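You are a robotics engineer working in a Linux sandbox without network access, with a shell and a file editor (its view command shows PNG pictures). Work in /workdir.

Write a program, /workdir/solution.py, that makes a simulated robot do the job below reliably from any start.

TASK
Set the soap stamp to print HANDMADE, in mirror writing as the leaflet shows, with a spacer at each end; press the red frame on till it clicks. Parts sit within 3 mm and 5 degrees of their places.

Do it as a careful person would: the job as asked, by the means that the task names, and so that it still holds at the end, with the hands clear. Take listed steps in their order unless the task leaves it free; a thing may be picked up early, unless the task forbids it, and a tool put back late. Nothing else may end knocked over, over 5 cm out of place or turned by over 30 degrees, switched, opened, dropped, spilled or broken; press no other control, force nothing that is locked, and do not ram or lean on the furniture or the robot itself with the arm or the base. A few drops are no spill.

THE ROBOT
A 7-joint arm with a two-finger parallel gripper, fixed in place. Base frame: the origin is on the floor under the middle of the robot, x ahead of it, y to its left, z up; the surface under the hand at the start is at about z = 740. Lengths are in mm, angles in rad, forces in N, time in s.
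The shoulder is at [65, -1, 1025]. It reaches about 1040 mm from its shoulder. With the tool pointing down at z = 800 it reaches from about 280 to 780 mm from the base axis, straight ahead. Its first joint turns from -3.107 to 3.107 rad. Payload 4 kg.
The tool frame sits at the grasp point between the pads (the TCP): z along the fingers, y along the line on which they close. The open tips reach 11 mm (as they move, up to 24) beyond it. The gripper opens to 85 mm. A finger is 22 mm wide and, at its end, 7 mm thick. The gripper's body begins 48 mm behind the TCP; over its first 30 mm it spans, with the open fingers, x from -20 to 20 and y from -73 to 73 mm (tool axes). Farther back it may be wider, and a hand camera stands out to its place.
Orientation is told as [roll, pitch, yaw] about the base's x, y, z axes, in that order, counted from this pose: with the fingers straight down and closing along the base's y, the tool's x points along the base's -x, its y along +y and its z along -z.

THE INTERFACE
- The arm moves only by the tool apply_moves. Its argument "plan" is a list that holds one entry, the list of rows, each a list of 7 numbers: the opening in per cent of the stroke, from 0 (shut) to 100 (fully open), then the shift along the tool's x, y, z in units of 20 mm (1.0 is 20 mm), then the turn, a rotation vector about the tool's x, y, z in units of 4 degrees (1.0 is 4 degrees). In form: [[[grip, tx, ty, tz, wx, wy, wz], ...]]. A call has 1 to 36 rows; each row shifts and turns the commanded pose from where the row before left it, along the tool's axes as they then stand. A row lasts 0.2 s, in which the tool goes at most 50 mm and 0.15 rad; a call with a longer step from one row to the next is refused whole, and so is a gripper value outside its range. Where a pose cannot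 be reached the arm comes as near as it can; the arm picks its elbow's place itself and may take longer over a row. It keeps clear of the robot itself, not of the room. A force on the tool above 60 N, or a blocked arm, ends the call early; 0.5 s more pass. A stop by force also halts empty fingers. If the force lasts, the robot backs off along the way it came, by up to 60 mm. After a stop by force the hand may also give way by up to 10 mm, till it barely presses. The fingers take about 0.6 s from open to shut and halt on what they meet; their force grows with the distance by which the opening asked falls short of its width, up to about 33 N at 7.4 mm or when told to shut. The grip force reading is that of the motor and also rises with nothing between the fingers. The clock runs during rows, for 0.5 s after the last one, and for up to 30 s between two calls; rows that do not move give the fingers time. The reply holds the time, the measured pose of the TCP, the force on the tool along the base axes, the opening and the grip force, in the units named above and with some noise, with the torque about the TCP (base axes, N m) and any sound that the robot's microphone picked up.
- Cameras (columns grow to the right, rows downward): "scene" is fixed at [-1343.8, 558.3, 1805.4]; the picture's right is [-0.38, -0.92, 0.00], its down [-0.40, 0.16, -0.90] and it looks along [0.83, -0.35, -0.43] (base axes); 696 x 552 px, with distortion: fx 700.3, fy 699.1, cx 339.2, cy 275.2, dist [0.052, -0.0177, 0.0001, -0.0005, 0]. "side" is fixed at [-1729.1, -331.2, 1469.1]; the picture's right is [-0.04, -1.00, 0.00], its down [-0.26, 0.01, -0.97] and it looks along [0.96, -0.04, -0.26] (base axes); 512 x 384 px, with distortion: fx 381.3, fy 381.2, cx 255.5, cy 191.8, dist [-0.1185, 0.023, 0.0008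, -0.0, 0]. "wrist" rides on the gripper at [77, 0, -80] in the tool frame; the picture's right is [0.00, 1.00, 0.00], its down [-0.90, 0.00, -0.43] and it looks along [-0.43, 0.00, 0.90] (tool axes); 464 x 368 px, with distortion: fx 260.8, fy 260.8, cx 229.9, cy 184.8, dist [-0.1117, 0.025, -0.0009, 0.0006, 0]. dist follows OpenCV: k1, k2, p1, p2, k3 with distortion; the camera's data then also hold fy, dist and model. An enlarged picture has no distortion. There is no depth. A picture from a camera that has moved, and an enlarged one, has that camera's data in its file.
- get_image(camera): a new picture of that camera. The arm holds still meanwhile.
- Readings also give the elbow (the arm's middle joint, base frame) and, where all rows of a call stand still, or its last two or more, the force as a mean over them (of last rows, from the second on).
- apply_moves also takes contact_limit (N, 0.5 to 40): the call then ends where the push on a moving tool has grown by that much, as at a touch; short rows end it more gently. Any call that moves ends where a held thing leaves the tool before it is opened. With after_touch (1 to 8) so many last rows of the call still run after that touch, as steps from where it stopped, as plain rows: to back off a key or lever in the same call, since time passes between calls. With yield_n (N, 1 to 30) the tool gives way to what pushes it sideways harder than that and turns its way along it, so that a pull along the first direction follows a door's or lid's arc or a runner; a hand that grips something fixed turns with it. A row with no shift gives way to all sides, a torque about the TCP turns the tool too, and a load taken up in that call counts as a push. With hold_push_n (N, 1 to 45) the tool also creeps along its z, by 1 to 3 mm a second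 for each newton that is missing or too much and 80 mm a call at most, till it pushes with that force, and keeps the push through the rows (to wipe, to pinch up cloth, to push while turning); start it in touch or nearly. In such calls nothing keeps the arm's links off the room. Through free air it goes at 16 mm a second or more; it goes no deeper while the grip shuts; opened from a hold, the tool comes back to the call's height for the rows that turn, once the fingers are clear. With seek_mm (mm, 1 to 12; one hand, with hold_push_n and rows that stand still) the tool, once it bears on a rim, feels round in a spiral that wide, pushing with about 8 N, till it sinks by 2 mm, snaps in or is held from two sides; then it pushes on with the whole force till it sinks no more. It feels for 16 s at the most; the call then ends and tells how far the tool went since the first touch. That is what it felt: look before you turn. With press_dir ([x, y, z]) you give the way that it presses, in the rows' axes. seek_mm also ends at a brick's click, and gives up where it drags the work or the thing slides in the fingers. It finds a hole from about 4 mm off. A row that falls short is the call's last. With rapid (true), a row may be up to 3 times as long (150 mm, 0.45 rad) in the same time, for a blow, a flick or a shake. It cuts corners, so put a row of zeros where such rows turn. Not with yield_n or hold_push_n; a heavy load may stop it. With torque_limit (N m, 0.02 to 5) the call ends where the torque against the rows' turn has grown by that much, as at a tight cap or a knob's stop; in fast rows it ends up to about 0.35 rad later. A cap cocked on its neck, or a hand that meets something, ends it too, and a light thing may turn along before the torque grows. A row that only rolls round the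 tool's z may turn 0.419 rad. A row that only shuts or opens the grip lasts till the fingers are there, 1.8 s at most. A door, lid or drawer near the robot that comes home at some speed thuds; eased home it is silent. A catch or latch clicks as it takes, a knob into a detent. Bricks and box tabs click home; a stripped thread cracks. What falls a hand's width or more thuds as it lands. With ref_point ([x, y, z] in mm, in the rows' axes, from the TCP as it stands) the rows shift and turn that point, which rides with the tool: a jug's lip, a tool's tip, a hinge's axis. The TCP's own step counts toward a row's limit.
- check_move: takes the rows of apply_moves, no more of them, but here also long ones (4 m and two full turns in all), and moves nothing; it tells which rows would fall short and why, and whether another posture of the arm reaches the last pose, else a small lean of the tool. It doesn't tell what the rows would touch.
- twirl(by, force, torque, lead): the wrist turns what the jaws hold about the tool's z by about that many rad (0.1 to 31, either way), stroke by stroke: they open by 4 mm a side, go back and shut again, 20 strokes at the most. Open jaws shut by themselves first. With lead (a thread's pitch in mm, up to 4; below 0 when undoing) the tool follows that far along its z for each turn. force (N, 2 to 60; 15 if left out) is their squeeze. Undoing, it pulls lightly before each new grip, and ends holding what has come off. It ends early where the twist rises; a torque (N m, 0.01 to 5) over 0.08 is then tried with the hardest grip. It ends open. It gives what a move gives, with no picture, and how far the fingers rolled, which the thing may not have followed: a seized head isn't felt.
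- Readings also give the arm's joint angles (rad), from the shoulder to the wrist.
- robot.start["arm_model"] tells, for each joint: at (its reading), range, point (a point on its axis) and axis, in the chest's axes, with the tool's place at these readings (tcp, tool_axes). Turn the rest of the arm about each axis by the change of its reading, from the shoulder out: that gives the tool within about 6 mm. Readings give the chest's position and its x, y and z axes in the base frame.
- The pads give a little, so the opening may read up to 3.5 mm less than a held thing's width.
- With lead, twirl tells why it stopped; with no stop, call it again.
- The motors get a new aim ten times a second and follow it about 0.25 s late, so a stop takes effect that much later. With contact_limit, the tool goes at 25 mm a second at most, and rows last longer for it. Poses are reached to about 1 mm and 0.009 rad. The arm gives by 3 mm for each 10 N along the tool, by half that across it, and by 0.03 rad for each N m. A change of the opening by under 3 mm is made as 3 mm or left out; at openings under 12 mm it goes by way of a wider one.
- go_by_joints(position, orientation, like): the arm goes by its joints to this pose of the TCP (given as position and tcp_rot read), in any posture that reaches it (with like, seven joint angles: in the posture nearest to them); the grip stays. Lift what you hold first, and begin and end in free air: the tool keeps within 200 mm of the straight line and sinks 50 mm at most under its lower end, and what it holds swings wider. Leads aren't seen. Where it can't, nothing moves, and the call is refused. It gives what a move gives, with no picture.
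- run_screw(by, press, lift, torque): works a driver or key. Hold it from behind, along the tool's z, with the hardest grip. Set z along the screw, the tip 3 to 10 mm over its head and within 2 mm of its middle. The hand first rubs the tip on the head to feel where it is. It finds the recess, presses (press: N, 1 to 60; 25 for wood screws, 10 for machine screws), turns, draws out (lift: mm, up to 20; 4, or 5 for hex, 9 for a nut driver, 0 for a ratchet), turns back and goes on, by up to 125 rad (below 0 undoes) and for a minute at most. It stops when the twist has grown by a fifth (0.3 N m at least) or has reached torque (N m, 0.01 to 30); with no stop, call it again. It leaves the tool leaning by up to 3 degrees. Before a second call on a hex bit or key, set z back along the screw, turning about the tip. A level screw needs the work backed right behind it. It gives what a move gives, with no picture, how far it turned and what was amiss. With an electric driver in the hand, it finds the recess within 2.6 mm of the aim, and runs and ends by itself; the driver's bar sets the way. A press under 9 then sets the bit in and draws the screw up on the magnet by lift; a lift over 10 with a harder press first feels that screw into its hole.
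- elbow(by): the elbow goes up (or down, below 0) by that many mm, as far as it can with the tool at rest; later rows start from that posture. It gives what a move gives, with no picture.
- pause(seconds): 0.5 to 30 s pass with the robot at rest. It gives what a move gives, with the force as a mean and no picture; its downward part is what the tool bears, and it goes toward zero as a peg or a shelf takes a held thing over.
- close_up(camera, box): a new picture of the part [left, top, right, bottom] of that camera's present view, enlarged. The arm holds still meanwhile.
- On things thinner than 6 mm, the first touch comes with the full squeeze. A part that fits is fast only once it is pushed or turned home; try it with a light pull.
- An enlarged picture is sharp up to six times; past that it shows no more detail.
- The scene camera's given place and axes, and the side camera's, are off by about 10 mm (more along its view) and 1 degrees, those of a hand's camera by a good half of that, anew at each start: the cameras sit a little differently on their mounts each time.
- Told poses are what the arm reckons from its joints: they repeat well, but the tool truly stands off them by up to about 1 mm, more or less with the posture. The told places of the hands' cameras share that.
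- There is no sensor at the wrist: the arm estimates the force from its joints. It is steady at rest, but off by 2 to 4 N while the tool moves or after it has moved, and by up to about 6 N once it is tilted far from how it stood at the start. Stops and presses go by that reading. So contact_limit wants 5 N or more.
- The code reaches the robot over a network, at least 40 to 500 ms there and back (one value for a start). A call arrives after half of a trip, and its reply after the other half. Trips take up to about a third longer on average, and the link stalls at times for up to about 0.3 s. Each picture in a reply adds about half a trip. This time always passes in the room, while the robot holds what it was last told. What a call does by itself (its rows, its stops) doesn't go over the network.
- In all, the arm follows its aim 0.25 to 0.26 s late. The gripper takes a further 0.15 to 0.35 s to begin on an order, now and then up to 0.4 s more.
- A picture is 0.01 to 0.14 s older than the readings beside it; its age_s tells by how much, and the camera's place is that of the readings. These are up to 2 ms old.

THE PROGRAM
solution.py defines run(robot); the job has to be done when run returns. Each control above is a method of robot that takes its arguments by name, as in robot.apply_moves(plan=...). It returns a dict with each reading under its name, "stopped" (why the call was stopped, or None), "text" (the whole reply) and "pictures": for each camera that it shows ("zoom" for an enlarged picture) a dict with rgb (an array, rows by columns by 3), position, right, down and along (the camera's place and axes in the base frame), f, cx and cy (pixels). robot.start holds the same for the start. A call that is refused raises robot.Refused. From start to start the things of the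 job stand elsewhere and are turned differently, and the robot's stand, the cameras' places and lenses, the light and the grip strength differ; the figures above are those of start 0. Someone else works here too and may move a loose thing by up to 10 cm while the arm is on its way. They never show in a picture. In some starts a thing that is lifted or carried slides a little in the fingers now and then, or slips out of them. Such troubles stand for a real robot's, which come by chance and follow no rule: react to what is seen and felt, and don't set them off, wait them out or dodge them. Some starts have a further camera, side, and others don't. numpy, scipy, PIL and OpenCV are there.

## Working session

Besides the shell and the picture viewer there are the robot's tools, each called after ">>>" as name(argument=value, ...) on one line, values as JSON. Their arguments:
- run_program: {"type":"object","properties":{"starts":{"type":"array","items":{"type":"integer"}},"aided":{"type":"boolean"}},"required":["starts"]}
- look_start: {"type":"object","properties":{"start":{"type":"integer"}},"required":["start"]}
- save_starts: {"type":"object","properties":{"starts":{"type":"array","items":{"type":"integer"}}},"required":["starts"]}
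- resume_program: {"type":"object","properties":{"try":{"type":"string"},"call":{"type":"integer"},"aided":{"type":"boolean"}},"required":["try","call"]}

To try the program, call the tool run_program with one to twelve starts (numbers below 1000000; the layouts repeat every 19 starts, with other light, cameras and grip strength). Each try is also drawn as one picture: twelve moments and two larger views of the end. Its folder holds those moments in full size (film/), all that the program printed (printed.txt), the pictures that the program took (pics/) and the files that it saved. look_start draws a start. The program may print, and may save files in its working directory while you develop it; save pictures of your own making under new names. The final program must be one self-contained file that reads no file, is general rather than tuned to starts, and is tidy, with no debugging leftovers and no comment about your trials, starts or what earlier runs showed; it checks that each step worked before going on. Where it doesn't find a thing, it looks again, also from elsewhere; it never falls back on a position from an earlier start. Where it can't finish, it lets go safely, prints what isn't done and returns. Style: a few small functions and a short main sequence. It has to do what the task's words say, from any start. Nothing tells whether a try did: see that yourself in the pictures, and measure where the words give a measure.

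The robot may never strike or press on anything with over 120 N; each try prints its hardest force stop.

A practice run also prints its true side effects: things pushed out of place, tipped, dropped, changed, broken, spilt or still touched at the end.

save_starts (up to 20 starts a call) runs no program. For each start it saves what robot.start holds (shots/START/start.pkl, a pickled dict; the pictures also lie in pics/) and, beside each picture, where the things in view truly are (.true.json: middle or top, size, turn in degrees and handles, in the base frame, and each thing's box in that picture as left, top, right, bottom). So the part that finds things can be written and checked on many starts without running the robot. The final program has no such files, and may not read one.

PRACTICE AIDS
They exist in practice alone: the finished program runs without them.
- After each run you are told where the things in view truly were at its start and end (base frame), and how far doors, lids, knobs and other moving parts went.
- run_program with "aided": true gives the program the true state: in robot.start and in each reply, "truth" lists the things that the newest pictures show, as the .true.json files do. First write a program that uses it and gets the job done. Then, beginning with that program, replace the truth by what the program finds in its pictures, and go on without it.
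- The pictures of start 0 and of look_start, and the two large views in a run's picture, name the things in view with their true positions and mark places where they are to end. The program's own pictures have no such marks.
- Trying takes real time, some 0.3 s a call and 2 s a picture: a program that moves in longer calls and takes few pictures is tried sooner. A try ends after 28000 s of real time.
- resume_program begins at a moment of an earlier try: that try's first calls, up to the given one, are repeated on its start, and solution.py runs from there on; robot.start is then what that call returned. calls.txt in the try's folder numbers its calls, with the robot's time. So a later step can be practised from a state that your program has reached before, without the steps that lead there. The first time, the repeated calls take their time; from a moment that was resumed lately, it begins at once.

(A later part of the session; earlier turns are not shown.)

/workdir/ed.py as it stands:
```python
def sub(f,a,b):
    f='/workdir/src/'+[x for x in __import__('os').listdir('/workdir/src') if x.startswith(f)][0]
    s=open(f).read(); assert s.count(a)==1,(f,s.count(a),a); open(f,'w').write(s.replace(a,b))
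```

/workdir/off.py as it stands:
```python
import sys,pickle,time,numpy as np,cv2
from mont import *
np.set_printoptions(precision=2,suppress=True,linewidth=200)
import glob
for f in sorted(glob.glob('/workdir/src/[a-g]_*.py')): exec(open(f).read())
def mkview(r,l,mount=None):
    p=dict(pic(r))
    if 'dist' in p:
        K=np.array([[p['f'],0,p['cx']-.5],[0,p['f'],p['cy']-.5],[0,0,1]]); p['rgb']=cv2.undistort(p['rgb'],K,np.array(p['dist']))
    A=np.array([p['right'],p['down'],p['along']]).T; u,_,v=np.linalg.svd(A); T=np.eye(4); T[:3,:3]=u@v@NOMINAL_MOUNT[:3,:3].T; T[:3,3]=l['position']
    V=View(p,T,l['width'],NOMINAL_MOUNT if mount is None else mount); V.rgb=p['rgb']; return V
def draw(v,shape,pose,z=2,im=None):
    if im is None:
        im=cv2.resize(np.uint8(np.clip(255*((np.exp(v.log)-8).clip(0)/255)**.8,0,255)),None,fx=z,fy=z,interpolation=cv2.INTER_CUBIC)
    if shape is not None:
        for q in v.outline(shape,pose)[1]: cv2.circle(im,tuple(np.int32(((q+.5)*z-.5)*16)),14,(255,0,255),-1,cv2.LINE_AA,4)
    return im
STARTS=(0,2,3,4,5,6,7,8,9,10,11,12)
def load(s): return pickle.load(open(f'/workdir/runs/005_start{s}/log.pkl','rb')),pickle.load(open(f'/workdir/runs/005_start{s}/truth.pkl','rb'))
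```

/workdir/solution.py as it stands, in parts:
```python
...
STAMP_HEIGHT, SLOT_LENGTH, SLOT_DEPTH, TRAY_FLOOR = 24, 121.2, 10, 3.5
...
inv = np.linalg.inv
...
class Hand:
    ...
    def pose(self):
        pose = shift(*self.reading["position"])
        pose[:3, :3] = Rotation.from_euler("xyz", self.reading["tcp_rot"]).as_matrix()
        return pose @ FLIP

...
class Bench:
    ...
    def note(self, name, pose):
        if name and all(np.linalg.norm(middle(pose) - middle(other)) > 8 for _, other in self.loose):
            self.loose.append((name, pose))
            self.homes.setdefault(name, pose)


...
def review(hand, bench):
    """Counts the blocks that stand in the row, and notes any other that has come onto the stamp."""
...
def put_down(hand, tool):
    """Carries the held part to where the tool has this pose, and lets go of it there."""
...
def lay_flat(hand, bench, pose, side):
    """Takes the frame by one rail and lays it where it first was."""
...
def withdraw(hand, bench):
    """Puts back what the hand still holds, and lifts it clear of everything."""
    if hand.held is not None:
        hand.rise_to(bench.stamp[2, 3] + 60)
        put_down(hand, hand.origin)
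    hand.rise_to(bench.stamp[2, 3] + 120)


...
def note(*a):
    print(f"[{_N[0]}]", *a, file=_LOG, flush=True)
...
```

```bash
cd /workdir && cat src/d_find.py src/e_hand.py
```

```text
# ---------------------------------------------------------------- finding parts in a picture

SYMMETRIC = ("H", "N", "spacer", "frame", "stamp")  # the same both ways round
FLAT = (2, 2, 0, 0, 0, 3)  # slack for a part that stands flat on a known level,
LEVEL = (2, 2, 2, 0, 0, 3)  # on an unknown level,
FREE = (3, 3, 3, 5, 5, 5)  # and for one that lies anyhow


def without_large(image, size):
    """The image without its bright patches that are more than size pixels across."""
    _, labels, stats, _ = cv2.connectedComponentsWithStats(cv2.erode(np.uint8(image > 0.5), None))
    large = (labels > 0) & (stats[:, 2:4].max(1) > size)[labels]
    return image * (1 - cv2.dilate(np.uint8(large), None, iterations=2))


def best_spot(view, level, size, gap, red=False):
    """The pose on this level where something of this size stands out best from mat and trays, and its score."""
    ahead = (view.tool @ view.mount)[:3, 2]
    points, colours, shown = view.plan(shift(*view.eye + ahead * (level - view.eye[2]) / ahead[2]), 320, 2)
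    warmth = np.where(shown, tint(colours)[..., 0], -0.15)
    thing, redness = np.clip((warmth + 0.2) / 0.14, 0, 1), np.clip((warmth - 0.25) / 0.2, 0, 1)
    wanted = np.where(shown, redness, 0.4) if red else without_large(thing - redness, (max(size) + 60) / 2)
    x, y = np.meshgrid(*[span(max(size) / 2 + gap + 16, 2)] * 2)
    yaws, scores = np.arange(0, 180, 4 if size[0] != size[1] else 180), []
    for cos, sin in zip(np.cos(np.radians(yaws)), np.sin(np.radians(yaws))):
        beyond = np.maximum(abs(x * cos + y * sin) - size[0] / 2, abs(y * cos - x * sin) - size[1] / 2)
        inside, around = (beyond < 0) & (beyond > (-10 if red else -30)), (beyond > gap) & (beyond < gap + 8)
        scores.append(cv2.filter2D(wanted, -1, inside / inside.sum()) - cv2.filter2D(thing, -1, around / around.sum()))
    k, row, column = np.unravel_index(np.argmax(scores), np.shape(scores))
    return shift(*points[row, column]) @ turn(z=yaws[k]), scores[k][row, column]


def bare_spot(view, near):
    """The pose nearest to a given one on the table where the mat is bare all round."""
    points, colours, shown = view.plan(near, 150, 2)
    tints = cv2.blur(tint(colours), (3, 3))
    mat = shown & (abs(tints - np.median(tints[shown & (tints[..., 0] < -0.2)], axis=0)).max(2) < 0.16)
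    room = 2 * cv2.distanceTransform(np.pad(np.uint8(mat), 1), cv2.DIST_L2, 5)[1:-1, 1:-1]
    merit = np.minimum(room, 60) - 0.15 * np.linalg.norm(points - near[:3, 3], axis=2)
    return shift(*points.reshape(-1, 3)[merit.argmax()])


def read_glyph(view, place, reach):
    """The letter that stands within reach of a place, or None, and its pose."""
    scale, size, guesses = 4, 57, []
    brightness = np.exp(view.plan(shift(*place[:3, 3] + (0, 0, GLYPH_TOP)), reach + 7, 1 / scale)[1][..., 0])
    for letter, yaw in product(GLYPH_STROKES, range(0, 360, 8)):
        glyph = cv2.GaussianBlur(np.float32(glyph_picture(letter, yaw, size, scale)), (0, 0), 1.2)
        _, likeness, _, (column, row) = cv2.minMaxLoc(cv2.matchTemplate(brightness, glyph, cv2.TM_CCOEFF_NORMED))
        spot = place[:3, 3] + (column / scale - reach, row / scale - reach, 0)
        guesses.append((likeness, letter, shift(*spot) @ turn(z=yaw)))
    readings = []
    for likeness, letter, pose in sorted(guesses, key=lambda guess: -guess[0])[:25]:
        pose, score = rank([view], SHAPES[letter], [pose @ turn(z=t) for t in (-3, 0, 3)], grid(0.3, 0.3))[0]
        readings.append(((likeness + score) / 2, letter, pose))
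    score, letter, pose = max(readings, key=lambda reading: reading[0])
    return letter if score > 0.7 else None, pose


def settle(views, name, pose, reach, swing, slack=LEVEL):
    """Fits a part that stands flat within reach (mm) and swing (degrees) of a pose.  Returns pose and score."""
    shape, large = SHAPES[name], name in ("stamp", "frame")
    step = 1.5 if large else 0.7
    for reach, step, turns in ((reach, step, span(swing, 1 if large else 4)), (step, step / 3, span(1, 1))):
        pose, _ = rank(views[-1:], shape, [pose @ turn(z=t) for t in turns], grid(reach, step), blur=step / 2)[0]
    pose = refine(views, shape, pose, slack, (1.5, 0.8) if large else (0.6, 0.3))
    return pose, agreement(views[-1], shape, pose)


def read_block(view, place, reach):
    """The name of the block that stands upright within reach of a place, or None, and its pose."""
    letter, pose = read_glyph(view, place, reach)
    if letter:
        return letter, pose
    pose, score = settle([view], "spacer", place, reach, 90, FLAT)
    red, blue = tint(sample(view.log, view.project(carry(pose, [grid(4, 1) + (0, 0, 22)])))).mean((0, 1))
    return "spacer" if score > 0.5 and abs(red - blue) < 0.3 else None, pose


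def triangulate(views, shape, guesses, reach, step, solids):
    """Fits a part that may lie anyhow: in the first view across the line of sight, in the others along it."""
    sight = guesses[0][:3, 3] - views[0].eye
    camera = Rotation.align_vectors([sight], [(0, 0, 1)])[0]
    ranking = rank(views[:1], shape, guesses, camera.apply(grid(reach, step)), blur=step / 2)
    depths = camera.apply(grid((step, step, 25), step))
    ranking = rank(views, shape, [pose for pose, _ in ranking[:150]], depths, blur=step / 2)
    for view in views:
        view.screens += solids
    poses = [pose for pose, _ in ranking if not within(carry(pose, np.mean(shape.boxes, axis=1)), solids).any()]
    poses = [refine(views, shape, pose, FREE, (step, step / 2, step / 4)) for pose in poses[:15]]
    fits = [(pose, np.mean([agreement(view, shape, pose, 1.2) for view in views])) for pose in poses]
    return max(fits, key=lambda fit: fit[1], default=(None, 0))


# ---------------------------------------------------------------- the hand

class Hand:
    """The arm with its gripper and camera."""

    REACH, WRIST = 722, 309.5  # shoulder to wrist at most, wrist to grasp point

    def __init__(self, robot):
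        self.robot, self.reading = robot, robot.start
        joints = robot.start["arm_model"]["point"]
        self.shoulder = np.add(robot.start["chest position"], (*joints[0][:2], joints[1][2]))
        self.aim, self.opening, self.mount = self.pose, 85.0, NOMINAL_MOUNT
        self.held = self.origin = None  # the held part in the tool's axes, and the tool where it took it
        self.snapped = False

    @property
    def pose(self):
        pose = shift(*self.reading["position"])
        pose[:3, :3] = Rotation.from_euler("xyz", self.reading["tcp_rot"]).as_matrix()
        return pose @ FLIP

    def bearing(self, pose):
        x, y = pose[:2, 3] - self.shoulder[:2]
        return np.degrees(np.arctan2(y, x))

    def stretch(self, pose):
        """From the shoulder to the wrist with the tool at this pose."""
        return np.linalg.norm(carry(pose, (0, 0, -self.WRIST)) - self.shoulder)

    def within_reach(self, goal):
        """The goal, leant about the fingertips as little as the arm's length demands."""
        sideways = abs(np.sin(np.radians(yaw_of(goal @ FLIP) - self.bearing(goal)))) > 0.5
        leans = (turn(x=angle) if sideways else turn(y=angle) for angle in sorted(span(20, 0.5), key=abs))
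        poses = (goal @ shift(z=20) @ lean @ shift(z=-20) for lean in leans)
        return next((pose for pose in poses if self.stretch(pose) < self.REACH), goal)

    def path_to(self, goal, step):
        """Poses along the straight line to goal, turning the way round that the last joint allows."""
        yaws = np.array([yaw_of(pose @ FLIP) for pose in (self.aim, goal)])
        bearings = np.array([self.bearing(pose) for pose in (self.aim, goal)])
        now = np.degrees(self.reading["joint angles"][-1]) - 180
        now += wrap(yaws[0] - bearings[0] - now)
        then = now + wrap(yaws[1] - bearings[1] - now)
        then += 360 if then < -368 else -360 if then > 8 else 0
        a, b = (np.r_[pose[:3, 3], six_of(turn(z=-yaw) @ pose @ FLIP)[3:5], yaw]
                for pose, yaw in zip((self.aim, goal), bearings + (now, then)))
        count = int(np.ceil(max(np.linalg.norm(b[:3] - a[:3]) / step, abs(b - a)[3:].sum() / 8, 1)))
        return [shift(*p[:3]) @ turn(z=p[5]) @ turn(*p[3:5]) @ FLIP for p in np.linspace(a, b, count + 1)[1:]]

    def call(self, control, **arguments):
        try:
            self.reading = control(**arguments)
        except self.robot.Refused as refusal:
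            raise Mishap(f"a move was refused: {refusal}") from None

    def send(self, poses, **options):
        """One call that moves the tool through the poses."""
        steps = [six_of(inv(a) @ b) / (20, 20, 20, 4, 4, 4) for a, b in zip([self.aim] + poses, poses)]
        rows = [[self.opening / 0.85, *map(float, step)] for step in steps]
        self.call(self.robot.apply_moves, plan=[rows], **options)
        before, self.aim = self.aim, poses[-1]
        heard = self.reading["text"].partition("heard:")[2]
        self.snapped |= "snap" in heard or "click" in heard
        if self.reading["stopped"]:
            nearest = min([before] + poses, key=lambda pose: np.linalg.norm(six_of(inv(pose) @ self.pose)))
            miss = six_of(inv(nearest) @ self.pose)
            on_line = "row's line" in self.reading["stopped"] and abs(miss[3:]).max() < 1
            self.aim = nearest @ shift(*miss[:3]) if on_line else self.pose
        if self.held is not None and self.reading["width"] < 5:
            self.held = None
            raise Mishap("a part slipped out of the fingers")

    def go(self, goal, step=None, touch=None):
        """Moves in a straight line, with touch only till it feels that force.  Tells whether it got there."""
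        path = self.path_to(goal, step or (40 if self.held is None else 25)) + [goal]
        for first in range(0, len(path), 36):
            self.send(path[first:first + 36], **({"contact_limit": touch} if touch else {}))
            miss = six_of(inv(self.aim) @ self.pose)
            if self.reading["stopped"] or (not touch and abs(miss).max() > 4):
                self.aim = self.aim if self.reading["stopped"] else self.pose
                return False
        if not touch:
            self.aim = self.aim @ nudge(miss * (0.3, 0.3, 0.3, 0.15, 0.15, 0.15))
        return True

    def land(self, goal, press):
        """Feels its way to a goal and pushes on by press mm.  Tells whether nothing stopped it well short."""
        way = goal[:3, 3] - self.aim[:3, 3]
        way /= np.linalg.norm(way)
        if self.go(shift(*-14 * way) @ goal, step=4, touch=7):
            self.go(goal, step=1.2, touch=7)
        if (goal[:3, 3] - self.pose[:3, 3]) @ way > 6.5:
            return False
        self.send([shift(*(press - back) * way) @ goal for back in (3, 1.5, 0, 0)])
        return True

    def travel(self, goal):
        """Goes to a pose in free air."""
        if not self.go(self.within_reach(goal)):
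            raise Mishap("the hand did not get where it should")

    def rise_to(self, height):
        for _ in range(2):
            if height < self.aim[2, 3] or self.go(self.within_reach(shift(z=height - self.aim[2, 3]) @ self.aim), 12):
                return

    def unwind(self):
        """Takes up the arm's first posture again if the wrist has flipped over or the elbow has swung out."""
        start, joints = self.robot.start, self.reading["joint angles"]
        if joints[5] < 0 or abs(joints[2]) > 1.5:
            self.rise_to(start["position"][2])
            self.go(shift(*start["position"] - self.aim[:3, 3]) @ self.aim)
            self.call(self.robot.go_by_joints, position=start["position"], orientation=start["tcp_rot"],
                      like=start["joint angles"])
            self.aim = self.pose

    def grip(self, held, least):
        """Shuts the fingers on a part that is at least that wide."""
        opening, self.opening = self.opening, 0
        self.send([self.aim] * 3)
        if self.reading["width"] < least:
            self.let_go(opening)
            raise Mishap("the fingers missed a part")
        self.held, self.origin = held, self.pose

    def let_go(self, opening=None):
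        """Opens the fingers and draws them back."""
        self.held, self.opening = None, opening or self.reading["width"] + 7.5
        self.send([self.aim] * 3)
        self.go(self.within_reach(self.aim @ shift(z=-32)), step=8)

    def look(self, point=None, size=None):
        """A view of everything, or one enlarged to show size mm around a point."""
        frame = self.robot.start["pictures"]["wrist"]
        whole = np.array(frame["rgb"].shape[1::-1])
        middle, half = whole / 2, whole / 2
        if point is not None:
            local = carry(inv(self.pose @ self.mount), point)
            ray = local[:2] / max(local[2], 1)
            half = half * np.clip(size * frame["f"] / max(local[2], 1) / whole[1], 1 / 6, 1)
            middle = np.clip(ray * frame["f"] + (frame["cx"], frame["cy"]), half, whole - half)
        corners = [int(round(c)) for c in (*(middle - half), *(middle + half))]
        picture = self.robot.close_up(camera="wrist", box=corners)["pictures"]["zoom"]
        axes = np.transpose([picture["right"], picture["down"], picture["along"]])
        tool = self.pose
        tool[:3, :3] = Rotation.from_matrix(axes @ NOMINAL_MOUNT[:3, :3].T).as_matrix()
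        return View(picture, tool, self.reading["width"], self.mount)

    def look_from(self, station, point=None, size=None):
        self.go(self.within_reach(station))
        return self.look(point, size)
```

```bash
cd /workdir && cat src/f_look.py
```

```text
# ---------------------------------------------------------------- looking for the parts

OVERHEAD = shift(32, 0, 160) @ FLIP  # shows all that lies within a hand's length
BLOCK_ATTITUDES = [turn(z=yaw) @ turn(y=tilt) @ turn(z=spin) @ shift(z=-11)
                   for yaw, tilt in product(range(0, 360, 12), range(0, 181, 15))
                   for spin in range(0, 180, 15 if tilt % 180 else 180)]
FRAME_ATTITUDES = [turn(z=yaw) @ turn(y=pitch) @ turn(x=roll) @ shift(z=-5)
                   for yaw, pitch, roll in product(span(8, 2), span(20, 4), span(72, 12))]


class Bench:
    """What is known of the things on the table."""

    def __init__(self):
        self.stamp = shift(400, 400, 740 + STAMP_HEIGHT)
        self.count = 0  # blocks that stand in the row
        self.pictures = []  # the stamp's edges from above, for each count so far
        self.loose = []  # (name, pose) of the other blocks; one that lies badly is just a "block"
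        self.homes = {}  # where each part was first seen
        self.trouble = None  # where the hand was at the last mishap, till that is cleared up
        self.misses = 0  # grips that failed in a row

    @property
    def table(self):
        return self.stamp[2, 3] - STAMP_HEIGHT

    @property
    def full(self):
        """Whether the row is set and checked, with no block left lying badly."""
        return len(self.pictures) > len(ROW) and all(name != "block" for name, _ in self.loose)

    def solids(self, near=None):
        row = [box(11.9, 15, -SLOT_DEPTH, 22 - SLOT_DEPTH) + (along, 0, 0) for along in PLACES[:self.count]]
        solids = [(self.stamp, STAMP_BOXES + row)] + [(pose, BODY) for _, pose in self.loose]
        return [solid for solid in solids if near is None or apart(solid[0], near) < 160]

    def note(self, name, pose):
        if name and all(np.linalg.norm(middle(pose) - middle(other)) > 8 for _, other in self.loose):
            self.loose.append((name, pose))
            self.homes.setdefault(name, pose)


def middle(block):
    return carry(block, (0, 0, 11))


def above(hand, point, height, yaw=-90):
    """A level pose over a point, turned by yaw from the way that the arm reaches out."""
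    return shift(*point[:2], height) @ turn(z=hand.bearing(shift(*point)) + yaw)


def facing(hand, name, pose):
    """A part that looks the same both ways round is taken as it reads from the robot's side."""
    if name in SYMMETRIC and abs(wrap(yaw_of(pose) - hand.bearing(pose) + 100)) > 90:
        return pose @ turn(z=180)
    return pose


def sweep(hand, bench, near):
    """Wide views of the table from one place after another, beginning near a pose."""
    rings = [(540, 260, range(0, 91, 15)), (440, 230, range(0, 106, 21)), (600, 290, range(8, 110, 17))]
    for radius, height, bearings in rings:
        for bearing in sorted(bearings, key=lambda b: abs(b - hand.bearing(near))):
            station = shift(*hand.shoulder[:2], bench.table + height) @ turn(z=bearing) @ shift(x=radius)
            hand.opening = 85
            yield hand.look_from(station @ turn(z=-90) @ FLIP)


def locate(hand, bench, name, first, place):
    """The pose of a block or the frame that lies anyhow where a close view shows a place, or None."""
    attitudes, size, reach, step = (FRAME_ATTITUDES, 200, 15, 2.5) if name == "frame" else (BLOCK_ATTITUDES, 60, 9, 1.2)
    stations = [above(hand, place[:3, 3], bench.table + 110, yaw) @ FLIP for yaw in (-270, -90, -20)]
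    views = [first] + [hand.look_from(station, place[:3, 3], size) for station in stations]
    pose, score = triangulate(views, SHAPES[name], [place @ a for a in attitudes], reach, step, bench.solids(place))
    return pose if score > 0.55 else None


def identify(hand, bench, first, place):
    """Notes the block at a place, by its name if it stands upright off the stamp."""
    pose = locate(hand, bench, "block", first, place)
    if pose is None:
        return
    upright = tilt_of(pose) < 6 and pose[2, 3] < bench.table + 7
    name, flat = read_block(hand.look(middle(pose), 50), shift(*pose[:3, 3]), 2) if upright else (None, None)
    bench.note(name or "block", flat if name else pose)


def survey(hand, bench, view, around=None):
    """Notes the blocks that stand upright below a wide view, or else all that lie anyhow around a place."""
    view.erase(bench.solids())
    strays = []
    for _ in range(25):
        place, score = best_spot(view, bench.table + (20 if around is None else 13), (13, 13), 10)
        if score < (0.68 if around is None else 0.5):
            break
        view.erase([(place, [box(20, 20, -12, 4)])])
        if around is None and apart(place, shift(*view.eye)) < 0.65 * (view.eye[2] - bench.table):
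            bench.note(*read_block(hand.look(place[:3, 3], 70), place @ shift(z=TRAY_FLOOR - 20), 9))
        elif around is not None and apart(place, around) < 100:
            strays.append((hand.look(place[:3, 3], 70), place))
    for close, place in strays:
        identify(hand, bench, close, place)


def find_block(hand, bench, name):
    """Takes a block of this name off the list, or else one that lies badly; searches the table if need be."""
    near = bench.homes.get(name, bench.stamp)
    views = ((view, thorough) for thorough in (False, True) for view in sweep(hand, bench, near))
    while not (choices := [(known != "block", apart(pose, bench.stamp), i)
                           for i, (known, pose) in enumerate(bench.loose) if known in (name, "block")]):
        view, thorough = next(views, (None, None))
        if view is None:
            raise Stuck(f"no loose {name} was found")
        survey(hand, bench, view, hand.pose if thorough else None)
    known, pose = bench.loose.pop(min(choices)[2])
    return known, facing(hand, known, pose)


def find_stamp(hand, bench):
    for view in sweep(hand, bench, bench.stamp):
        place, score = best_spot(view, bench.stamp[2, 3], (160, 52), 5)
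        if score > 0.6 and view.shows(carry(place, rectangle(160, 52, 0))).all():
            pose, score = settle([hand.look(place[:3, 3], 200)], "stamp", place, 6, 4, (3, 3, 0, 0, 0, 3))
            if score > 0.4:
                return facing(hand, "stamp", pose)
    raise Stuck("the stamp was not found")


def find_frame(hand, bench):
    for view in sweep(hand, bench, bench.homes.get("frame", bench.stamp)):
        view.erase(bench.solids())
        place, score = best_spot(view, bench.table + 14, (156, 40), 5, red=True)
        if score > 0.4 and view.shows(carry(place, rectangle(156, 40, 0))).all():
            pose = locate(hand, bench, "frame", hand.look(place[:3, 3], 200), place)
            if pose is not None:
                return facing(hand, "frame", pose)
    raise Stuck("the frame was not found")


def feel_height(hand, bench):
    """Touches the stamp's top, whose height pictures tell less well.  Tells whether it was where they showed it."""
    tool, hand.opening = bench.stamp @ shift(z=TIP) @ FLIP, 26
    hand.travel(shift(z=25) @ tool)
    landed = hand.land(tool, 6)
    error = hand.pose[2, 3] - tool[2, 3]
    bench.stamp, hand.mount = shift(z=error) @ bench.stamp, shift(z=-error) @ hand.mount
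    hand.rise_to(tool[2, 3] + 100)
    return landed and abs(error) < 5


def calibrate(hand, bench):
    """Finds the stamp, and from views of it all round, where the camera truly sits on the hand."""
    stations = [(-60, 190, -70, 0), (-60, 70, 0, 0), (-90, 130, 0, 20), (-90, 130, 0, -20), (-150, 70, 0, 0),
                (-240, 70, 0, 0), (-240, 190, -70, 0), (-270, 150, 70, 0), (-90, 150, 70, 0)]
    shape = SHAPES["stamp"]
    for _ in range(4):
        stamp, views = find_stamp(hand, bench), []
        for yaw, height, aside, pitch in stations:
            station = above(hand, stamp[:3, 3], stamp[2, 3], yaw) @ turn(y=pitch) @ shift(aside, 0, height) @ FLIP
            views.append(hand.look_from(station, stamp[:3, 3], 200))
        guesses = [rank([view], shape, [stamp @ turn(z=t) for t in span(4, 2)], grid(48, 2), 2)[0][0] for view in views]
        stamp = refine(views, shape, stamp, (20, 20, 2, 0, 0, 10), (8, 4, 2, 1, 0.8), (8, 8, 8, 2, 2, 2), guesses)
        if min(agreement(view, shape, stamp) for view in views) > 0.5:
            hand.mount, bench.stamp = views[0].mount, stamp
            if feel_height(hand, bench):
                return
    raise Stuck("the camera could not be calibrated on the stamp")


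def measure_stamp(hand, bench, lookouts, boxes=()):
    """Measures the stamp anew, past the boxes of a held part, and searches for it if it has been moved."""
    focus, size = ((-35, 0, 0), 130) if boxes else ((0, 0, 0), 210)
    for _ in range(5):
        before, views = bench.stamp, []
        for lookout in lookouts:
            views.append(hand.look_from(before @ lookout, carry(before, focus), size))
            views[-1].screens += [(hand.pose @ hand.held, [limits + [[-2], [2]]]) for limits in boxes]
        pose, score = settle(views, "stamp", before, 3, 2, (2, 2, 0, 0, 0, 1))
        if score < 0.6 and boxes:
            raise Mishap("the stamp has been moved")
        if score < 0.6:
            pose = find_stamp(hand, bench)
        bench.stamp = pose @ turn(z=180 * (abs(wrap(yaw_of(pose) - yaw_of(before))) > 90))
        if score >= 0.6 and apart(pose, before) < 2:
            return views[0]
    raise Stuck("the stamp could not be measured")


def seated(hand, bench, index):
    """Whether the right block is seen standing the right way round at this place of the row."""
    place, face = bench.stamp @ shift(PLACES[index], 0, -SLOT_DEPTH), FACES[ROW[index]]
    view = hand.look(carry(place, (0, 0, 22)), 45)
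    poses = [place @ turn(z=t) for t in (-2, 0, 2)]
    return rank([view], face, poses, grid((2.1, 0.9, 0), 0.3) @ place[:3, :3].T)[0][1] > 0.62


def count_row(hand, bench):
    """How many blocks still stand in the row.  Its end is checked, and all of it once it is full."""
    if bench.count == len(ROW):
        return next((k for k in range(bench.count) if not seated(hand, bench, k)), bench.count)
    return next((k + 1 for k in reversed(range(bench.count)) if seated(hand, bench, k)), 0)


def find_strays(hand, bench, view):
    """Notes blocks where the stamp's edges differ from when the row was last this long.  Tells if there are any."""
    points, colours, _ = view.plan(bench.stamp @ shift(z=6), 100, 0.5)
    points, edges = points[120:-120], np.hypot(*np.gradient(colours.mean(2)))[120:-120]
    if len(bench.pictures) == bench.count:
        bench.pictures.append(edges)
    pair = edges, bench.pictures[bench.count]
    novelty = np.maximum(*(a - 1.5 * cv2.dilate(b, np.ones((5, 5))) for a, b in (pair, pair[::-1])))
    change, places = cv2.GaussianBlur(np.float32(novelty > 0.012), (0, 0), 14), []
    while change.max() > 0.08 and len(places) < 3:
        row, column = np.unravel_index(change.argmax(), change.shape)
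        places.append(shift(*points[row, column]))
        cv2.circle(change, (int(column), int(row)), 44, 0, -1)
    known = len(bench.loose)
    for close, place in [(hand.look_from(view.tool, place[:3, 3], 70), place) for place in places]:
        identify(hand, bench, close, place)
    return len(bench.loose) > known


def review(hand, bench):
    """Checks the row, and notes any block that lies on the stamp without being part of it."""
    hand.opening, bench.loose = 85, [(name, pose) for name, pose in bench.loose if name != "block"]
    view = measure_stamp(hand, bench, [OVERHEAD])
    standing = count_row(hand, bench)
    if not find_strays(hand, bench, view) and standing < bench.count:
        bench.count, bench.pictures = standing, bench.pictures[:standing + 1]
        find_strays(hand, bench, view)
```

```bash
cd /workdir && cat src/g_job.py
```

```text
# ---------------------------------------------------------------- handling

BLOCK_GRIP = shift(6, 0, 36.5) @ FLIP  # the pads end at the face that goes against the row
FRAME_GRIP = shift(0, 0, 25.5) @ FLIP
BODY_POINTS = fill(BODY, 1)


def grip_for(name):
    """The tool's pose on a part that stands flat, and the part's width between the pads."""
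    return (FRAME_GRIP, 40) if name == "frame" else (BLOCK_GRIP, 15)


def hull_of(*openings):
    """Points of the gripper that have to stay clear of other things; its tips may just touch."""
    return np.concatenate([fill(finger_boxes(opening) + [[-2, -1, 0], [2, 1, -1]], 5) for opening in openings])


def has_room(bench, name, pose):
    grip, width = grip_for(name)
    return not within(carry(pose @ grip, hull_of(width, width + 11)), bench.solids(pose)).any()


def take(hand, bench, tool, held, least):
    """Grips a part and lifts it high enough to pass over the row."""
    bench.misses += 1
    if not hand.land(hand.within_reach(tool), 0):
        raise Mishap("something is in the fingers' way")
    hand.grip(held, least)
    if not hand.go(shift(z=8) @ hand.aim, step=4, touch=12):
        hand.let_go()
        raise Mishap("a part does not come up")
    bench.misses = 0
    hand.rise_to(bench.stamp[2, 3] + 22 + max(held[2, 3], 25))


def put_down(hand, tool):
    """Carries the held part to where the tool has this pose, and lets go of it there."""
    hand.travel(shift(z=max(hand.aim[2, 3] - tool[2, 3], 20)) @ tool)
    landed = hand.land(hand.within_reach(tool), 1.5)
    hand.let_go()
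    if not landed:
        raise Mishap("something is in the way of a part")


def withdraw(hand, bench):
    """Puts back what the hand still holds, and lifts it clear of everything."""
    if hand.held is not None:
        hand.rise_to(bench.stamp[2, 3] + 60)
        put_down(hand, hand.origin)
    hand.rise_to(bench.stamp[2, 3] + 120)
    hand.unwind()


def pick(hand, bench, name, pose):
    """Takes a close look at a part that stands flat, and lifts it."""
    (grip, width), views = grip_for(name), []
    hand.opening = width + 11
    for offset in (shift(35, 0, 85), shift(0, 0, 38)):
        hand.travel(pose @ offset @ grip)
        views.append(hand.look(middle(pose), 190 if name == "frame" else 50))
        seen, score = settle(views, name, pose, 7, 8, LEVEL if len(views) > 1 else FLAT)
        if score < 0.45 or (len(views) > 1 and apart(seen, pose) > 4):
            raise Mishap(f"the {name} is not where it was")
        pose = seen
    if name in GLYPH_STROKES and read_glyph(views[0], pose, 2)[0] != name:
        raise Mishap(f"the {name} is not where it was")
    take(hand, bench, pose @ grip, inv(grip), width - 2.5)


def look_in_hand(hand, name, level=None):
    """Measures how the part sits in the fingers.

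    One picture hardly tells how far off a block is, so unless it stands on a known level it is
    taken to have slid along the fingers only.
    """
    part, shape = hand.pose @ hand.held, SHAPES[name]
    view = hand.look(carry(part, (-35, 0, 5)), 110) if name == "frame" else hand.look(middle(part), 40)
    if level is None:
        slack, step = ((5, 0.5, 6, 0, 3, 0.5), 2) if name == "frame" else ((0, 0.5, 9, 0, 0.5, 0), 6)
        poses = [view.tool @ shift(z=20) @ turn(y=pitch) @ shift(z=-20) @ hand.held for pitch in span(18, step)]
    else:
        slack, poses = (5, 0.5, 0, 0, 0, 0), [shift(z=level - part[2, 3]) @ part]
    pose, _ = rank([view], shape, poses, grid(slack[:3], 0.5) @ view.tool[:3, :3].T, blur=0.25)[0]
    pose = refine([view], shape, pose, slack)
    if agreement(view, shape, pose) < 0.35:
        raise Mishap(f"the {name} sits badly in the fingers")
    hand.held = inv(view.tool) @ pose


def lower_onto(hand, bench, name, place, press):
    """Lowers the held part onto a place given in the stamp's axes.  Tells whether it got there."""
    over = bench.stamp @ shift(*place[:2], 21)
    hand.rise_to((over @ inv(hand.held))[2, 3])
    hand.travel(over @ inv(hand.held))
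    look_in_hand(hand, name)
    hand.go(over @ shift(z=-3) @ inv(hand.held))
    return hand.land(bench.stamp @ shift(*place) @ inv(hand.held), press)


# ---------------------------------------------------------------- putting right what was dropped

def release_lean(held):
    """The tool's lean that stands a held block up, or else lays it flat, and how good that is."""
    leans = np.arange(-28, 51)
    up = np.c_[np.sin(np.radians(leans)), 0 * leans, -np.cos(np.radians(leans))] @ held[:3, :3]
    merits = np.where(up[:, 2] > 0.9, 0.7 + up[:, 2], abs(up[:, :2]).max(1))
    return leans[merits.argmax()], merits.max()


def grip_merit(held):
    """Rates a grip on a block by how much pad bears on it and how well it can be put down."""
    x, y, z = carry(held, BODY_POINTS).T
    near, between = (abs(x) < 12.5) & (z < TIP + 1), (abs(x) < 10.5) & (z < TIP - 0.5)
    area = (between & (y > y[near].max(initial=0) - 0.3)).sum()
    lean, merit = release_lean(held)
    block, tips = (carry(turn(y=lean), points)[:, 2].max() for points in (np.c_[x, y, z], rectangle(22, 22, TIP)))
    return min(area / 55, 1) + merit if area > 12 and block > tips + 0.5 else 0


def block_grips(hand, bench, pose, leans):
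    """Tool poses and openings for a block that lies anyhow, best first."""
    floor, grips = carry(pose, BODY_POINTS)[:, 2].min(), []
    for (axis, (width, opening)), sign in product(enumerate([(12, 20), (15, 27), (22, 33)]), (1, -1)):
        base, across = shift(*middle(pose)), sign * pose[:3, axis]
        if abs(across[2]) > 0.72:
            continue
        base[:3, :3] = Rotation.align_vectors([across, (0, 0, -1)], [(0, 1, 0), (0, 0, 1)], (1e6, 1))[0].as_matrix()
        crosswise = abs(np.cos(np.radians(yaw_of(base @ FLIP) - hand.bearing(base)))) < 0.5
        hull, solids = hull_of(width, opening), bench.solids(pose)
        for lean, aside, depth in product(leans if crosswise else (0,), span(12, 2), span(12, 1)):
            tool = base @ turn(y=lean) @ shift(aside, 0, depth - TIP)
            merit = grip_merit(inv(tool) @ pose)
            if merit and carry(tool, hull)[:, 2].min() > floor + 1 and not within(carry(tool, hull), solids).any():
                cost = 0.004 * lean + 0.005 * (abs(aside) + depth + opening) + 0.5 * abs(across[2])
                grips.append((cost - merit, tool, opening))
    return [grip[1:] for grip in sorted(grips, key=lambda grip: grip[0])]


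def free_place(hand, bench):
    """A bare place on the mat between the robot and the stamp."""
    near = above(hand, bench.stamp[:3, 3], bench.table, 0) @ shift(x=-110)
    hand.opening = 85
    return bare_spot(hand.look_from(above(hand, near[:3, 3], bench.table + 50) @ OVERHEAD), near)


def approach(hand, tool):
    """Brings the fingers before a grip at any lean.  The hand turns first, since leaning it could flip the wrist."""
    before = tool @ shift(z=-35)
    hand.travel(shift(*before[:3, 3] + (0, 0, 70)) @ turn(z=yaw_of(tool @ FLIP)) @ FLIP)
    hand.travel(shift(z=70) @ before)
    hand.travel(before)


def stand_up(hand, bench, pose):
    """Brings a block that lies badly or is hemmed in to a bare place, and stands it up there."""
    place = free_place(hand, bench)
    for _ in range(5):
        grips = block_grips(hand, bench, pose, (0, 25, 52) if apart(pose, place) < 40 else (0,))
        if not grips:
            raise Mishap("a block lies where it cannot be gripped")
        tool, hand.opening = grips[8 * bench.misses % len(grips)]
        approach(hand, tool)
        held = inv(tool) @ pose
        take(hand, bench, tool, held, 9)
        yaw = -180 if abs(held[1, 2]) > 0.7 else -90 if wrap(yaw_of(tool @ FLIP) - hand.bearing(tool)) < 0 else -270
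        part = above(hand, place[:3, 3], 0, yaw) @ FLIP @ turn(y=release_lean(held)[0]) @ held
        points = carry(part, BODY_POINTS)
        part = shift(*place[:2, 3] - middle(part)[:2], bench.table - points[:, 2].min()) @ part
        put_down(hand, part @ inv(held))
        known = len(bench.loose)
        withdraw(hand, bench)
        close = hand.look_from(above(hand, place[:3, 3], bench.table + 110, -180) @ FLIP, middle(part), 70)
        identify(hand, bench, close, shift(*middle(part)))
        if len(bench.loose) == known:
            raise Mishap("a block is not where it was put")
        if bench.loose[-1][0] != "block":
            return
        pose = bench.loose.pop()[1]
    raise Stuck("a dropped block cannot be stood up")


def lay_flat(hand, bench, pose, side):
    """Takes the frame by one rail and lays it where it first was."""
    roll = np.degrees(np.arcsin(pose[2, 1]))
    rail = pose @ shift(0, 14.25 * side, 5)
    grip = shift(z=TIP - 3) @ FLIP
    tool, hand.opening = rail @ turn(x=np.clip(roll, -35, 35) - roll) @ grip, 19
    approach(hand, tool)
    held = inv(rail @ grip) @ pose
    take(hand, bench, tool, held, 8)
    hand.rise_to(bench.stamp[2, 3] + 60)
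    put_down(hand, facing(hand, "frame", bench.homes["frame"]) @ inv(held))


def tidy_up(hand, bench):
    """Looks what lies where after a mishap."""
    withdraw(hand, bench)
    if not bench.full:
        review(hand, bench)
        view = hand.look_from(above(hand, bench.trouble[:3, 3], bench.stamp[2, 3]) @ OVERHEAD)
        bench.loose = [(name, pose) for name, pose in bench.loose if name == "block" or apart(pose, bench.trouble) > 70
                       or settle([hand.look(middle(pose), 45)], name, pose, 2, 4, FLAT)[1] > 0.55]
        survey(hand, bench, view, bench.trouble)
    bench.trouble = None


# ---------------------------------------------------------------- the job

def insert(hand, bench, name):
    """Lowers the held block into the slot clear of the row, slides it home and lets go."""
    along, last = PLACES[bench.count], bench.count == len(ROW) - 1
    entry, home = (along - 0.3, along + 0.4) if last else (along + 4, along - 2.5)
    for aside in (0, 0.5, -0.5, 1, -1):
        measure_stamp(hand, bench, [shift(min(entry, -5), 0, 22) @ BLOCK_GRIP], BODY)
        if last and lower_onto(hand, bench, name, (along + 4, 19, 0), 4):  # little room is left: gauge it on the rim
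            look_in_hand(hand, name, bench.stamp[2, 3])
        if lower_onto(hand, bench, name, (entry, aside, -SLOT_DEPTH), 4):
            eased = shift(z=hand.pose[2, 3] + 0.8 - hand.aim[2, 3]) @ hand.aim
            hand.send([eased] * 2)
            hand.go(shift(*bench.stamp[:3, :3] @ (home - entry, -aside, 0)) @ eased, step=1, touch=10)
            hand.let_go()
            bench.count += 1
            return
        hand.rise_to(bench.stamp[2, 3] + 22 + hand.held[2, 3])
    raise Mishap(f"the {name} does not go into the slot")


def set_block(hand, bench):
    """Sets the next block of the row, unless one has to be stood up first."""
    name, pose = find_block(hand, bench, ROW[bench.count] if bench.count < len(ROW) else "block")
    if name == "block" or not has_room(bench, name, pose):
        stand_up(hand, bench, pose)
    else:
        pick(hand, bench, name, pose)
        insert(hand, bench, name)
    review(hand, bench)


def restore_spares(hand, bench):
    """Puts letters that are not needed back where they first stood, if they have been knocked away."""
    for name, pose in [entry for entry in bench.loose if entry[0] not in ROW]:
        home = bench.homes[name]
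        if apart(pose, home) > 30 or abs(wrap(yaw_of(pose) - yaw_of(home))) > 20:
            bench.loose = [entry for entry in bench.loose if entry[0] != name]
            pick(hand, bench, name, pose)
            hand.travel(shift(z=45) @ home @ BLOCK_GRIP)
            look_in_hand(hand, name)
            put_down(hand, home @ inv(hand.held))
            withdraw(hand, bench)


def press(hand, bench, along):
    """Presses on the frame's rails with the fingertips, harder by stages, till it snaps home."""
    tool, hand.opening = bench.stamp @ shift(along, 0, 10.7 + TIP) @ FLIP, 23
    hand.travel(shift(z=20) @ tool)
    if hand.land(tool, 0):
        while not (hand.snapped or hand.reading["stopped"]) and hand.aim[2, 3] > tool[2, 3] - 30:
            hand.send([shift(z=-depth) @ hand.aim for depth in (1.5, 3)])
            if hand.reading["wrist_force"][2] > 42:
                break
    hand.rise_to(tool[2, 3] + 20)


def fit_frame(hand, bench):
    """Sets the frame over the type and presses it home.  Tells whether it clicked."""
    pose = find_frame(hand, bench)
    bench.homes.setdefault("frame", pose)
    if tilt_of(pose) > 15 or not has_room(bench, "frame", pose) or bench.misses % 3:
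        lay_flat(hand, bench, pose, np.sign(pose[2, 1]) * (-1) ** bench.misses or 1)
        return False
    pick(hand, bench, "frame", pose)
    hand.snapped = False
    for aside in (0, 0.6, -0.6):
        measure_stamp(hand, bench, [shift(6, y, 24) @ FRAME_GRIP for y in (16, -16)], FRAME_BOXES)
        if lower_onto(hand, bench, "frame", (0, aside, 1), 2):
            hand.let_go(52)
            for along in (0, -35, 35):
                if not hand.snapped:
                    press(hand, bench, along)
            if hand.snapped:
                return True
            break
        hand.rise_to(bench.stamp[2, 3] + 50)
    raise Mishap("the frame does not click on")


def do_job(hand, bench):
    calibrate(hand, bench)
    review(hand, bench)
    for _ in range(50):
        try:
            if bench.trouble is not None:
                tidy_up(hand, bench)
            elif not bench.full:
                set_block(hand, bench)
            else:
                restore_spares(hand, bench)
                if fit_frame(hand, bench):
                    return
        except Mishap as mishap:
            print("Trying again:", mishap)
            bench.trouble = hand.pose
    raise Stuck("too much went wrong")


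def run(robot):
    hand, bench = Hand(robot), Bench()
    try:
        do_job(hand, bench)
    except (Stuck, Mishap) as why:
        print(f"Not done: {why}; {bench.count} of {len(ROW)} blocks are set and the frame is not on")
    for _ in range(2):
        with suppress(Mishap):
            withdraw(hand, bench)
```

```bash
cd /workdir && cat src/z_debug.py soak.py soak.sh build.sh sm.sh ed.py
```

```text
# ================= DEBUG =================
import pickle as _pk, time as _tm, traceback as _tb
np.set_printoptions(precision=2, suppress=True, linewidth=250)
_LOG = open("dbg.txt", "w"); _REC = []; _N = [0]; _H = []; _T0 = _tm.time(); _S = {}
def note(*a):
    print(f"[{_N[0]}]", *a, file=_LOG, flush=True)
def _s(x):
    if isinstance(x, np.ndarray) and x.shape == (4, 4): return str(six_of(x))
    if isinstance(x, (tuple, list)): return "(" + " ".join(_s(y) for y in x) + ")" if len(x) < 5 else "<%d>" % len(x)
    if isinstance(x, (float, np.floating)): return "%.2f" % x
    if isinstance(x, View): return "v%d" % x.id
    if isinstance(x, (Hand, Bench, Shape)): return ""
    return str(x)
def _state():
    if "bench" in _S: _REC.append(("state", _N[0], _pk.loads(_pk.dumps({k: v for k, v in vars(_S["bench"]).items() if k != "pictures"})), {k: v for k, v in vars(_S["hand"]).items() if k not in ("robot", "reading")}))
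def _wrap(name):
    f = globals()[name]
    def g(*a, **k):
        if name == "do_job": _S.update(hand=a[0], bench=a[1])
        if name in _ENTER: note(">", name, *map(_s, a), "real %.0f" % (_tm.time() - _T0)); _state()
        if name == "triangulate": _REC.append(("tri", [v.id for v in a[0]], a[2][0] @ inv((FRAME_ATTITUDES if a[4] > 2 else BLOCK_ATTITUDES)[0]), a[3], a[4], a[5]))
        try: r = f(*a, **k)
        except Mishap as e:
            if not hasattr(e, "told"): e.told = 1; note("MISHAP", name, e, six_of(_S["hand"].pose)[:3])
            raise
        if name not in _ENTER and name != "look_in_hand": note("<", name, *map(_s, a[:3]), "=", _s(r))
        if name == "settle": _REC.append(("fit", a[0][-1].id, a[1], r[0], r[1], a[0][-1].mount))
        if name == "triangulate":
            for v in a[0]: _REC.append(("fit", v.id, "frame" if a[4] > 2 else "block", r[0], r[1], v.mount))
            note("TRI", [v.id for v in a[0]], middle(r[0]), "tilt %.0f score %.2f" % (tilt_of(r[0]), r[1]))
        if name == "look_in_hand":
            v = _H[-1]; h = a[0].held; _REC.append(("fit", v.id, a[1], v.tool @ h, agreement(v, SHAPES[a[1]], v.tool @ h), v.mount))
            note("HELD", a[1], "level" if len(a) > 2 else "", six_of(grip_for(a[1])[0] @ h), "%.2f" % _REC[-1][4], "at", six_of(inv(_S["bench"].stamp) @ v.tool @ h)[:3])
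        if name == "seated":
            v = _H[-1]; pl = a[1].stamp @ shift(PLACES[a[2]], 0, -SLOT_DEPTH); p, sc = rank([v], FACES[ROW[a[2]]], [pl @ turn(z=t) for t in (-2, 0, 2)], grid((2.1, 0.9, 0), 0.3) @ pl[:3, :3].T)[0]
            note("SEAT", ROW[a[2]], six_of(inv(pl) @ p)[[0, 1, 5]], "%.2f" % sc, r); _REC.append(("fit", v.id, ROW[a[2]], p, sc, v.mount))
        if name == "identify": note("LOOSE", " ".join(n for n, _ in a[1].loose))
        if name == "feel_height": note("FELT", [r for r in _REC if r[0] == "move"][-2][5][2, 3] - TIP, "seen", [r for r in _REC if r[0] == "move"][-2][3][-1][2, 3] + 6 - TIP)
        if name == "calibrate": note("MOUNT", six_of(inv(NOMINAL_MOUNT) @ a[0].mount), _s(a[1].stamp))
        return r
    globals()[name] = g
_ENTER = "do_job set_block pick insert tidy_up stand_up lay_flat fit_frame press review take put_down".split()
for _n in _ENTER + "calibrate feel_height find_stamp find_frame find_block identify read_block settle triangulate look_in_hand lower_onto seated free_place best_spot".split(): _wrap(_n)
_send, _vinit = Hand.send, View.__init__
def _send2(self, poses, **o):
    before = self.aim
    try: _send(self, poses, **o)
    finally:
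        _N[0] += 1; r = self.reading
        extra = [l for l in r["text"].split("\n") if l.split(":")[0] not in ("time", "position", "tcp_rot", "wrist_force", "wrist_torque", "width", "gripper_force", "joint angles", "elbow", "chest position", "chest axes", "joints allow a turn about the tool's z of", "mean force")]
        note("  move", len(poses), o.get("contact_limit", ""), np.array(r["position"]), "miss", six_of(inv(poses[-1]) @ self.pose), "F", r["wrist_force"], "w", r["width"], "t", r["time"], "q", np.degrees(r["joint angles"][2:]).round().astype(int), *(["EXTRA", [e[:60] for e in extra]] if extra else []))
        _REC.append(("move", _N[0], before, poses, o, self.pose, {k: v for k, v in r.items() if k not in ("pictures",)}))
def _vinit2(self, picture, tool, width, mount):
    _vinit(self, picture, tool, width, mount); _N[0] += 1; self.id = _N[0]; _H[:] = [self]
    _REC.append(("view", self.id, picture, tool, width, mount))
Hand.send, View.__init__ = _send2, _vinit2
_run = run
class _Spy:
    def __init__(self, robot): self._r = robot
    def __getattr__(self, n): return getattr(self._r, n)
    def close_up(self, **k):
        r = self._r.close_up(**k); _REC.append(("truth", _N[0] + 1, r.get("truth"))); return r
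def run(robot):
    try:
        _run(_Spy(robot))
    except Exception:
        note(_tb.format_exc()); print(_tb.format_exc()[-600:])
    finally:
        if "bench" in _S: _REC.append(("pictures", 0, _S["bench"].pictures))
        note("END real %.0f" % (_tm.time() - _T0)); _pk.dump(_REC, open("rec.pkl", "wb"))


# ================= PRACTICE DROPS =================
_SOAK = dict(p=%P%, pf=%PF%, seed=%SEED%, left=%N%, plan=None, calls=0)
_pick0 = pick
def pick(hand, bench, name, pose):
    if "rng" not in _SOAK: _SOAK["rng"] = np.random.default_rng(int(abs(bench.stamp[0, 3]) // 5) * 1000 + _SOAK["seed"])
    g = _SOAK["rng"]; _SOAK["plan"] = None
    if name == "frame": want = g.random() < _SOAK["pf"]; _SOAK["pf"] *= 0.7
    else: want = g.random() < _SOAK["p"] and _SOAK["left"] > 0
    if want: _SOAK.update(plan=g.choice(%KINDS%), calls=0, name=name)
    _pick0(hand, bench, name, pose)
def _apply(self, plan, **o):
    hand, g, kind = _S.get("hand"), _SOAK.get("rng"), _SOAK["plan"]
    if hand is None or hand.held is None or kind is None: return self._r.apply_moves(plan=plan, **o)
    _SOAK["calls"] += 1; rows = plan[0]; n = _SOAK["calls"]; k = None
    import inspect; stack = [f.function for f in inspect.stack(0)]
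    if kind == "lift" and n == 2: k = int(g.integers(len(rows) // 2, len(rows)))
    if kind == "carry" and n == 3: k = int(g.integers(0, len(rows)))
    if kind == "end" and n == 3: k = max(0, len(rows) - int(g.integers(1, 4)))
    if kind == "over" and "lower_onto" in stack and "travel" in stack: k = int(g.integers(0, len(rows)))
    if kind == "down" and "lower_onto" in stack and "land" in stack: k = int(g.integers(0, len(rows)))
    if k is None: return self._r.apply_moves(plan=plan, **o)
    _SOAK["plan"] = None; _SOAK["left"] -= 1; w = (hand.reading["width"] + 4) / 0.85
    rows = [[r[0] if i < k - 1 else w, *r[1:]] for i, r in enumerate(rows[:k + 2])]
    self._r.apply_moves(plan=[rows + [[w, 0, 0, 0, 0, 0, 0]]])
    r = dict(self._r.apply_moves(plan=[[[0, 0, 0, 0, 0, 0, 0]] * 2])); r["stopped"] = "the held thing left the tool"; r["width"] = 0.0; _N[0] += 1
    note("NOTE DROP", _SOAK["name"], kind, r["position"])
    return r
_Spy.apply_moves = _apply
#!/bin/sh
# soak.sh P PF SEED N KINDS
cd /workdir; ./build.sh
sed "s/%P%/$1/; s/%PF%/$2/; s/%SEED%/$3/; s/%N%/$4/; s/%KINDS%/${5:-['lift','carry','carry','end','end','over','over','down']}/" soak.py >> solution.py
python3 -m py_compile solution.py
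#!/bin/sh
cd /workdir
if [ "$1" = final ]; then cat src/[a-y]_*.py > solution.py; else cat src/[a-z]_*.py > solution.py; fi
python3 -m py_compile solution.py && wc -l solution.py
#!/bin/sh
# short summary of a run folder
for d in "$@"; do echo "== $d"; grep -a "${G:-MOUNT\|FELT\|HELD\|SEAT\|EXTRA\|MISHAP\|TRI\|LOOSE\|Traceback\|Error\|NOTE\|END\|> stand_up\|> lay_flat}" runs/$d/dbg.txt | sed "s/miss \[[^]]*\]//; s/ q \[.*EXTRA/ EXTRA/; s/  */ /g" | cut -c1-${W:-150}; done
def sub(f,a,b):
    f='/workdir/src/'+[x for x in __import__('os').listdir('/workdir/src') if x.startswith(f)][0]
    s=open(f).read(); assert s.count(a)==1,(f,s.count(a),a); open(f,'w').write(s.replace(a,b))
```

```bash
cd /workdir && cat > e1.py <<'EOF'
from ed import sub
sub('a', "STAMP_HEIGHT, SLOT_LENGTH, SLOT_DEPTH, TRAY_FLOOR = 24, 121.2, 10, 3.5", "STAMP_HEIGHT, SLOT_DEPTH, TRAY_FLOOR = 24, 10, 3.5")
sub('g', '''    """Looks what lies where after a mishap."""
    withdraw(hand, bench)
    if not bench.full:
''', '''    """Looks what lies where after a mishap with a block."""
    withdraw(hand, bench)
    if not (bench.full and "frame" in bench.homes):
''')
sub('g', '''        lay_flat(hand, bench, pose, np.sign(pose[2, 1]) * (-1) ** bench.misses or 1)
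        return False
''', '''        lay_flat(hand, bench, pose, np.sign(pose[2, 1]) * (-1) ** bench.misses or 1)
        withdraw(hand, bench)
        review(hand, bench)
        return False
''')
sub('g', '''            put_down(hand, home @ inv(hand.held))
            withdraw(hand, bench)
''', '''            put_down(hand, home @ inv(hand.held))
            withdraw(hand, bench)
            bench.note(name, home)
''')
sub('z', '''        if name == "triangulate":
            for v''', '''        if name == "triangulate" and r[0] is not None:
            for v''')
sub('z', '''"calibrate feel_height''', '''"find_strays calibrate feel_height''')
EOF
python3 e1.py; grep -n SLOT_LENGTH src/*.py; cat p7.py; ./build.sh; python3 -m pyflakes solution.py 2>/dev/null | head
```

```text
from off import *
A=pickle.load(open('rev.pkl','rb'))
def sc(v,st,k,name=None,rot=0):
    place=st@shift(PLACES[k],0,-SLOT_DEPTH)@turn(z=rot)
    return rank([v],FACES[name or ROW[k]],[place@turn(z=t) for t in (-2,0,2)],grid((2.1,.9,0),.3)@place[:3,:3].T)[0][1]
S={k:[] for k in 'let first last empty0 empty9 emptyL wrong rot'.split()}
for d,a in A.items():
    if d in('013_start4','013_start6','013_start2'): a=a[:1]
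    for r in a:
        if r[1]!=len(r[4]): continue
        _,_,p,tool,w,m=r[3]; v=View(p,tool,w,m); n=r[1]
        for k in range(n):
            S['first' if k==0 else 'last' if k==9 else 'let'].append(sc(v,r[2],k))
        if 1<n<10:
            S['wrong']+=[sc(v,r[2],n-1,l) for l in 'HANDMETL' if l!=ROW[n-1]]
            if ROW[n-1] not in 'HN': S['rot'].append(sc(v,r[2],n-1,rot=180))
        if n<10: S['empty0' if n==0 else 'empty9' if n==9 else 'emptyL'].append(sc(v,r[2],n))
for k,s in S.items(): print(k,len(s),np.percentile(s,[0,10,50,90,100]))
1195 solution.py
```

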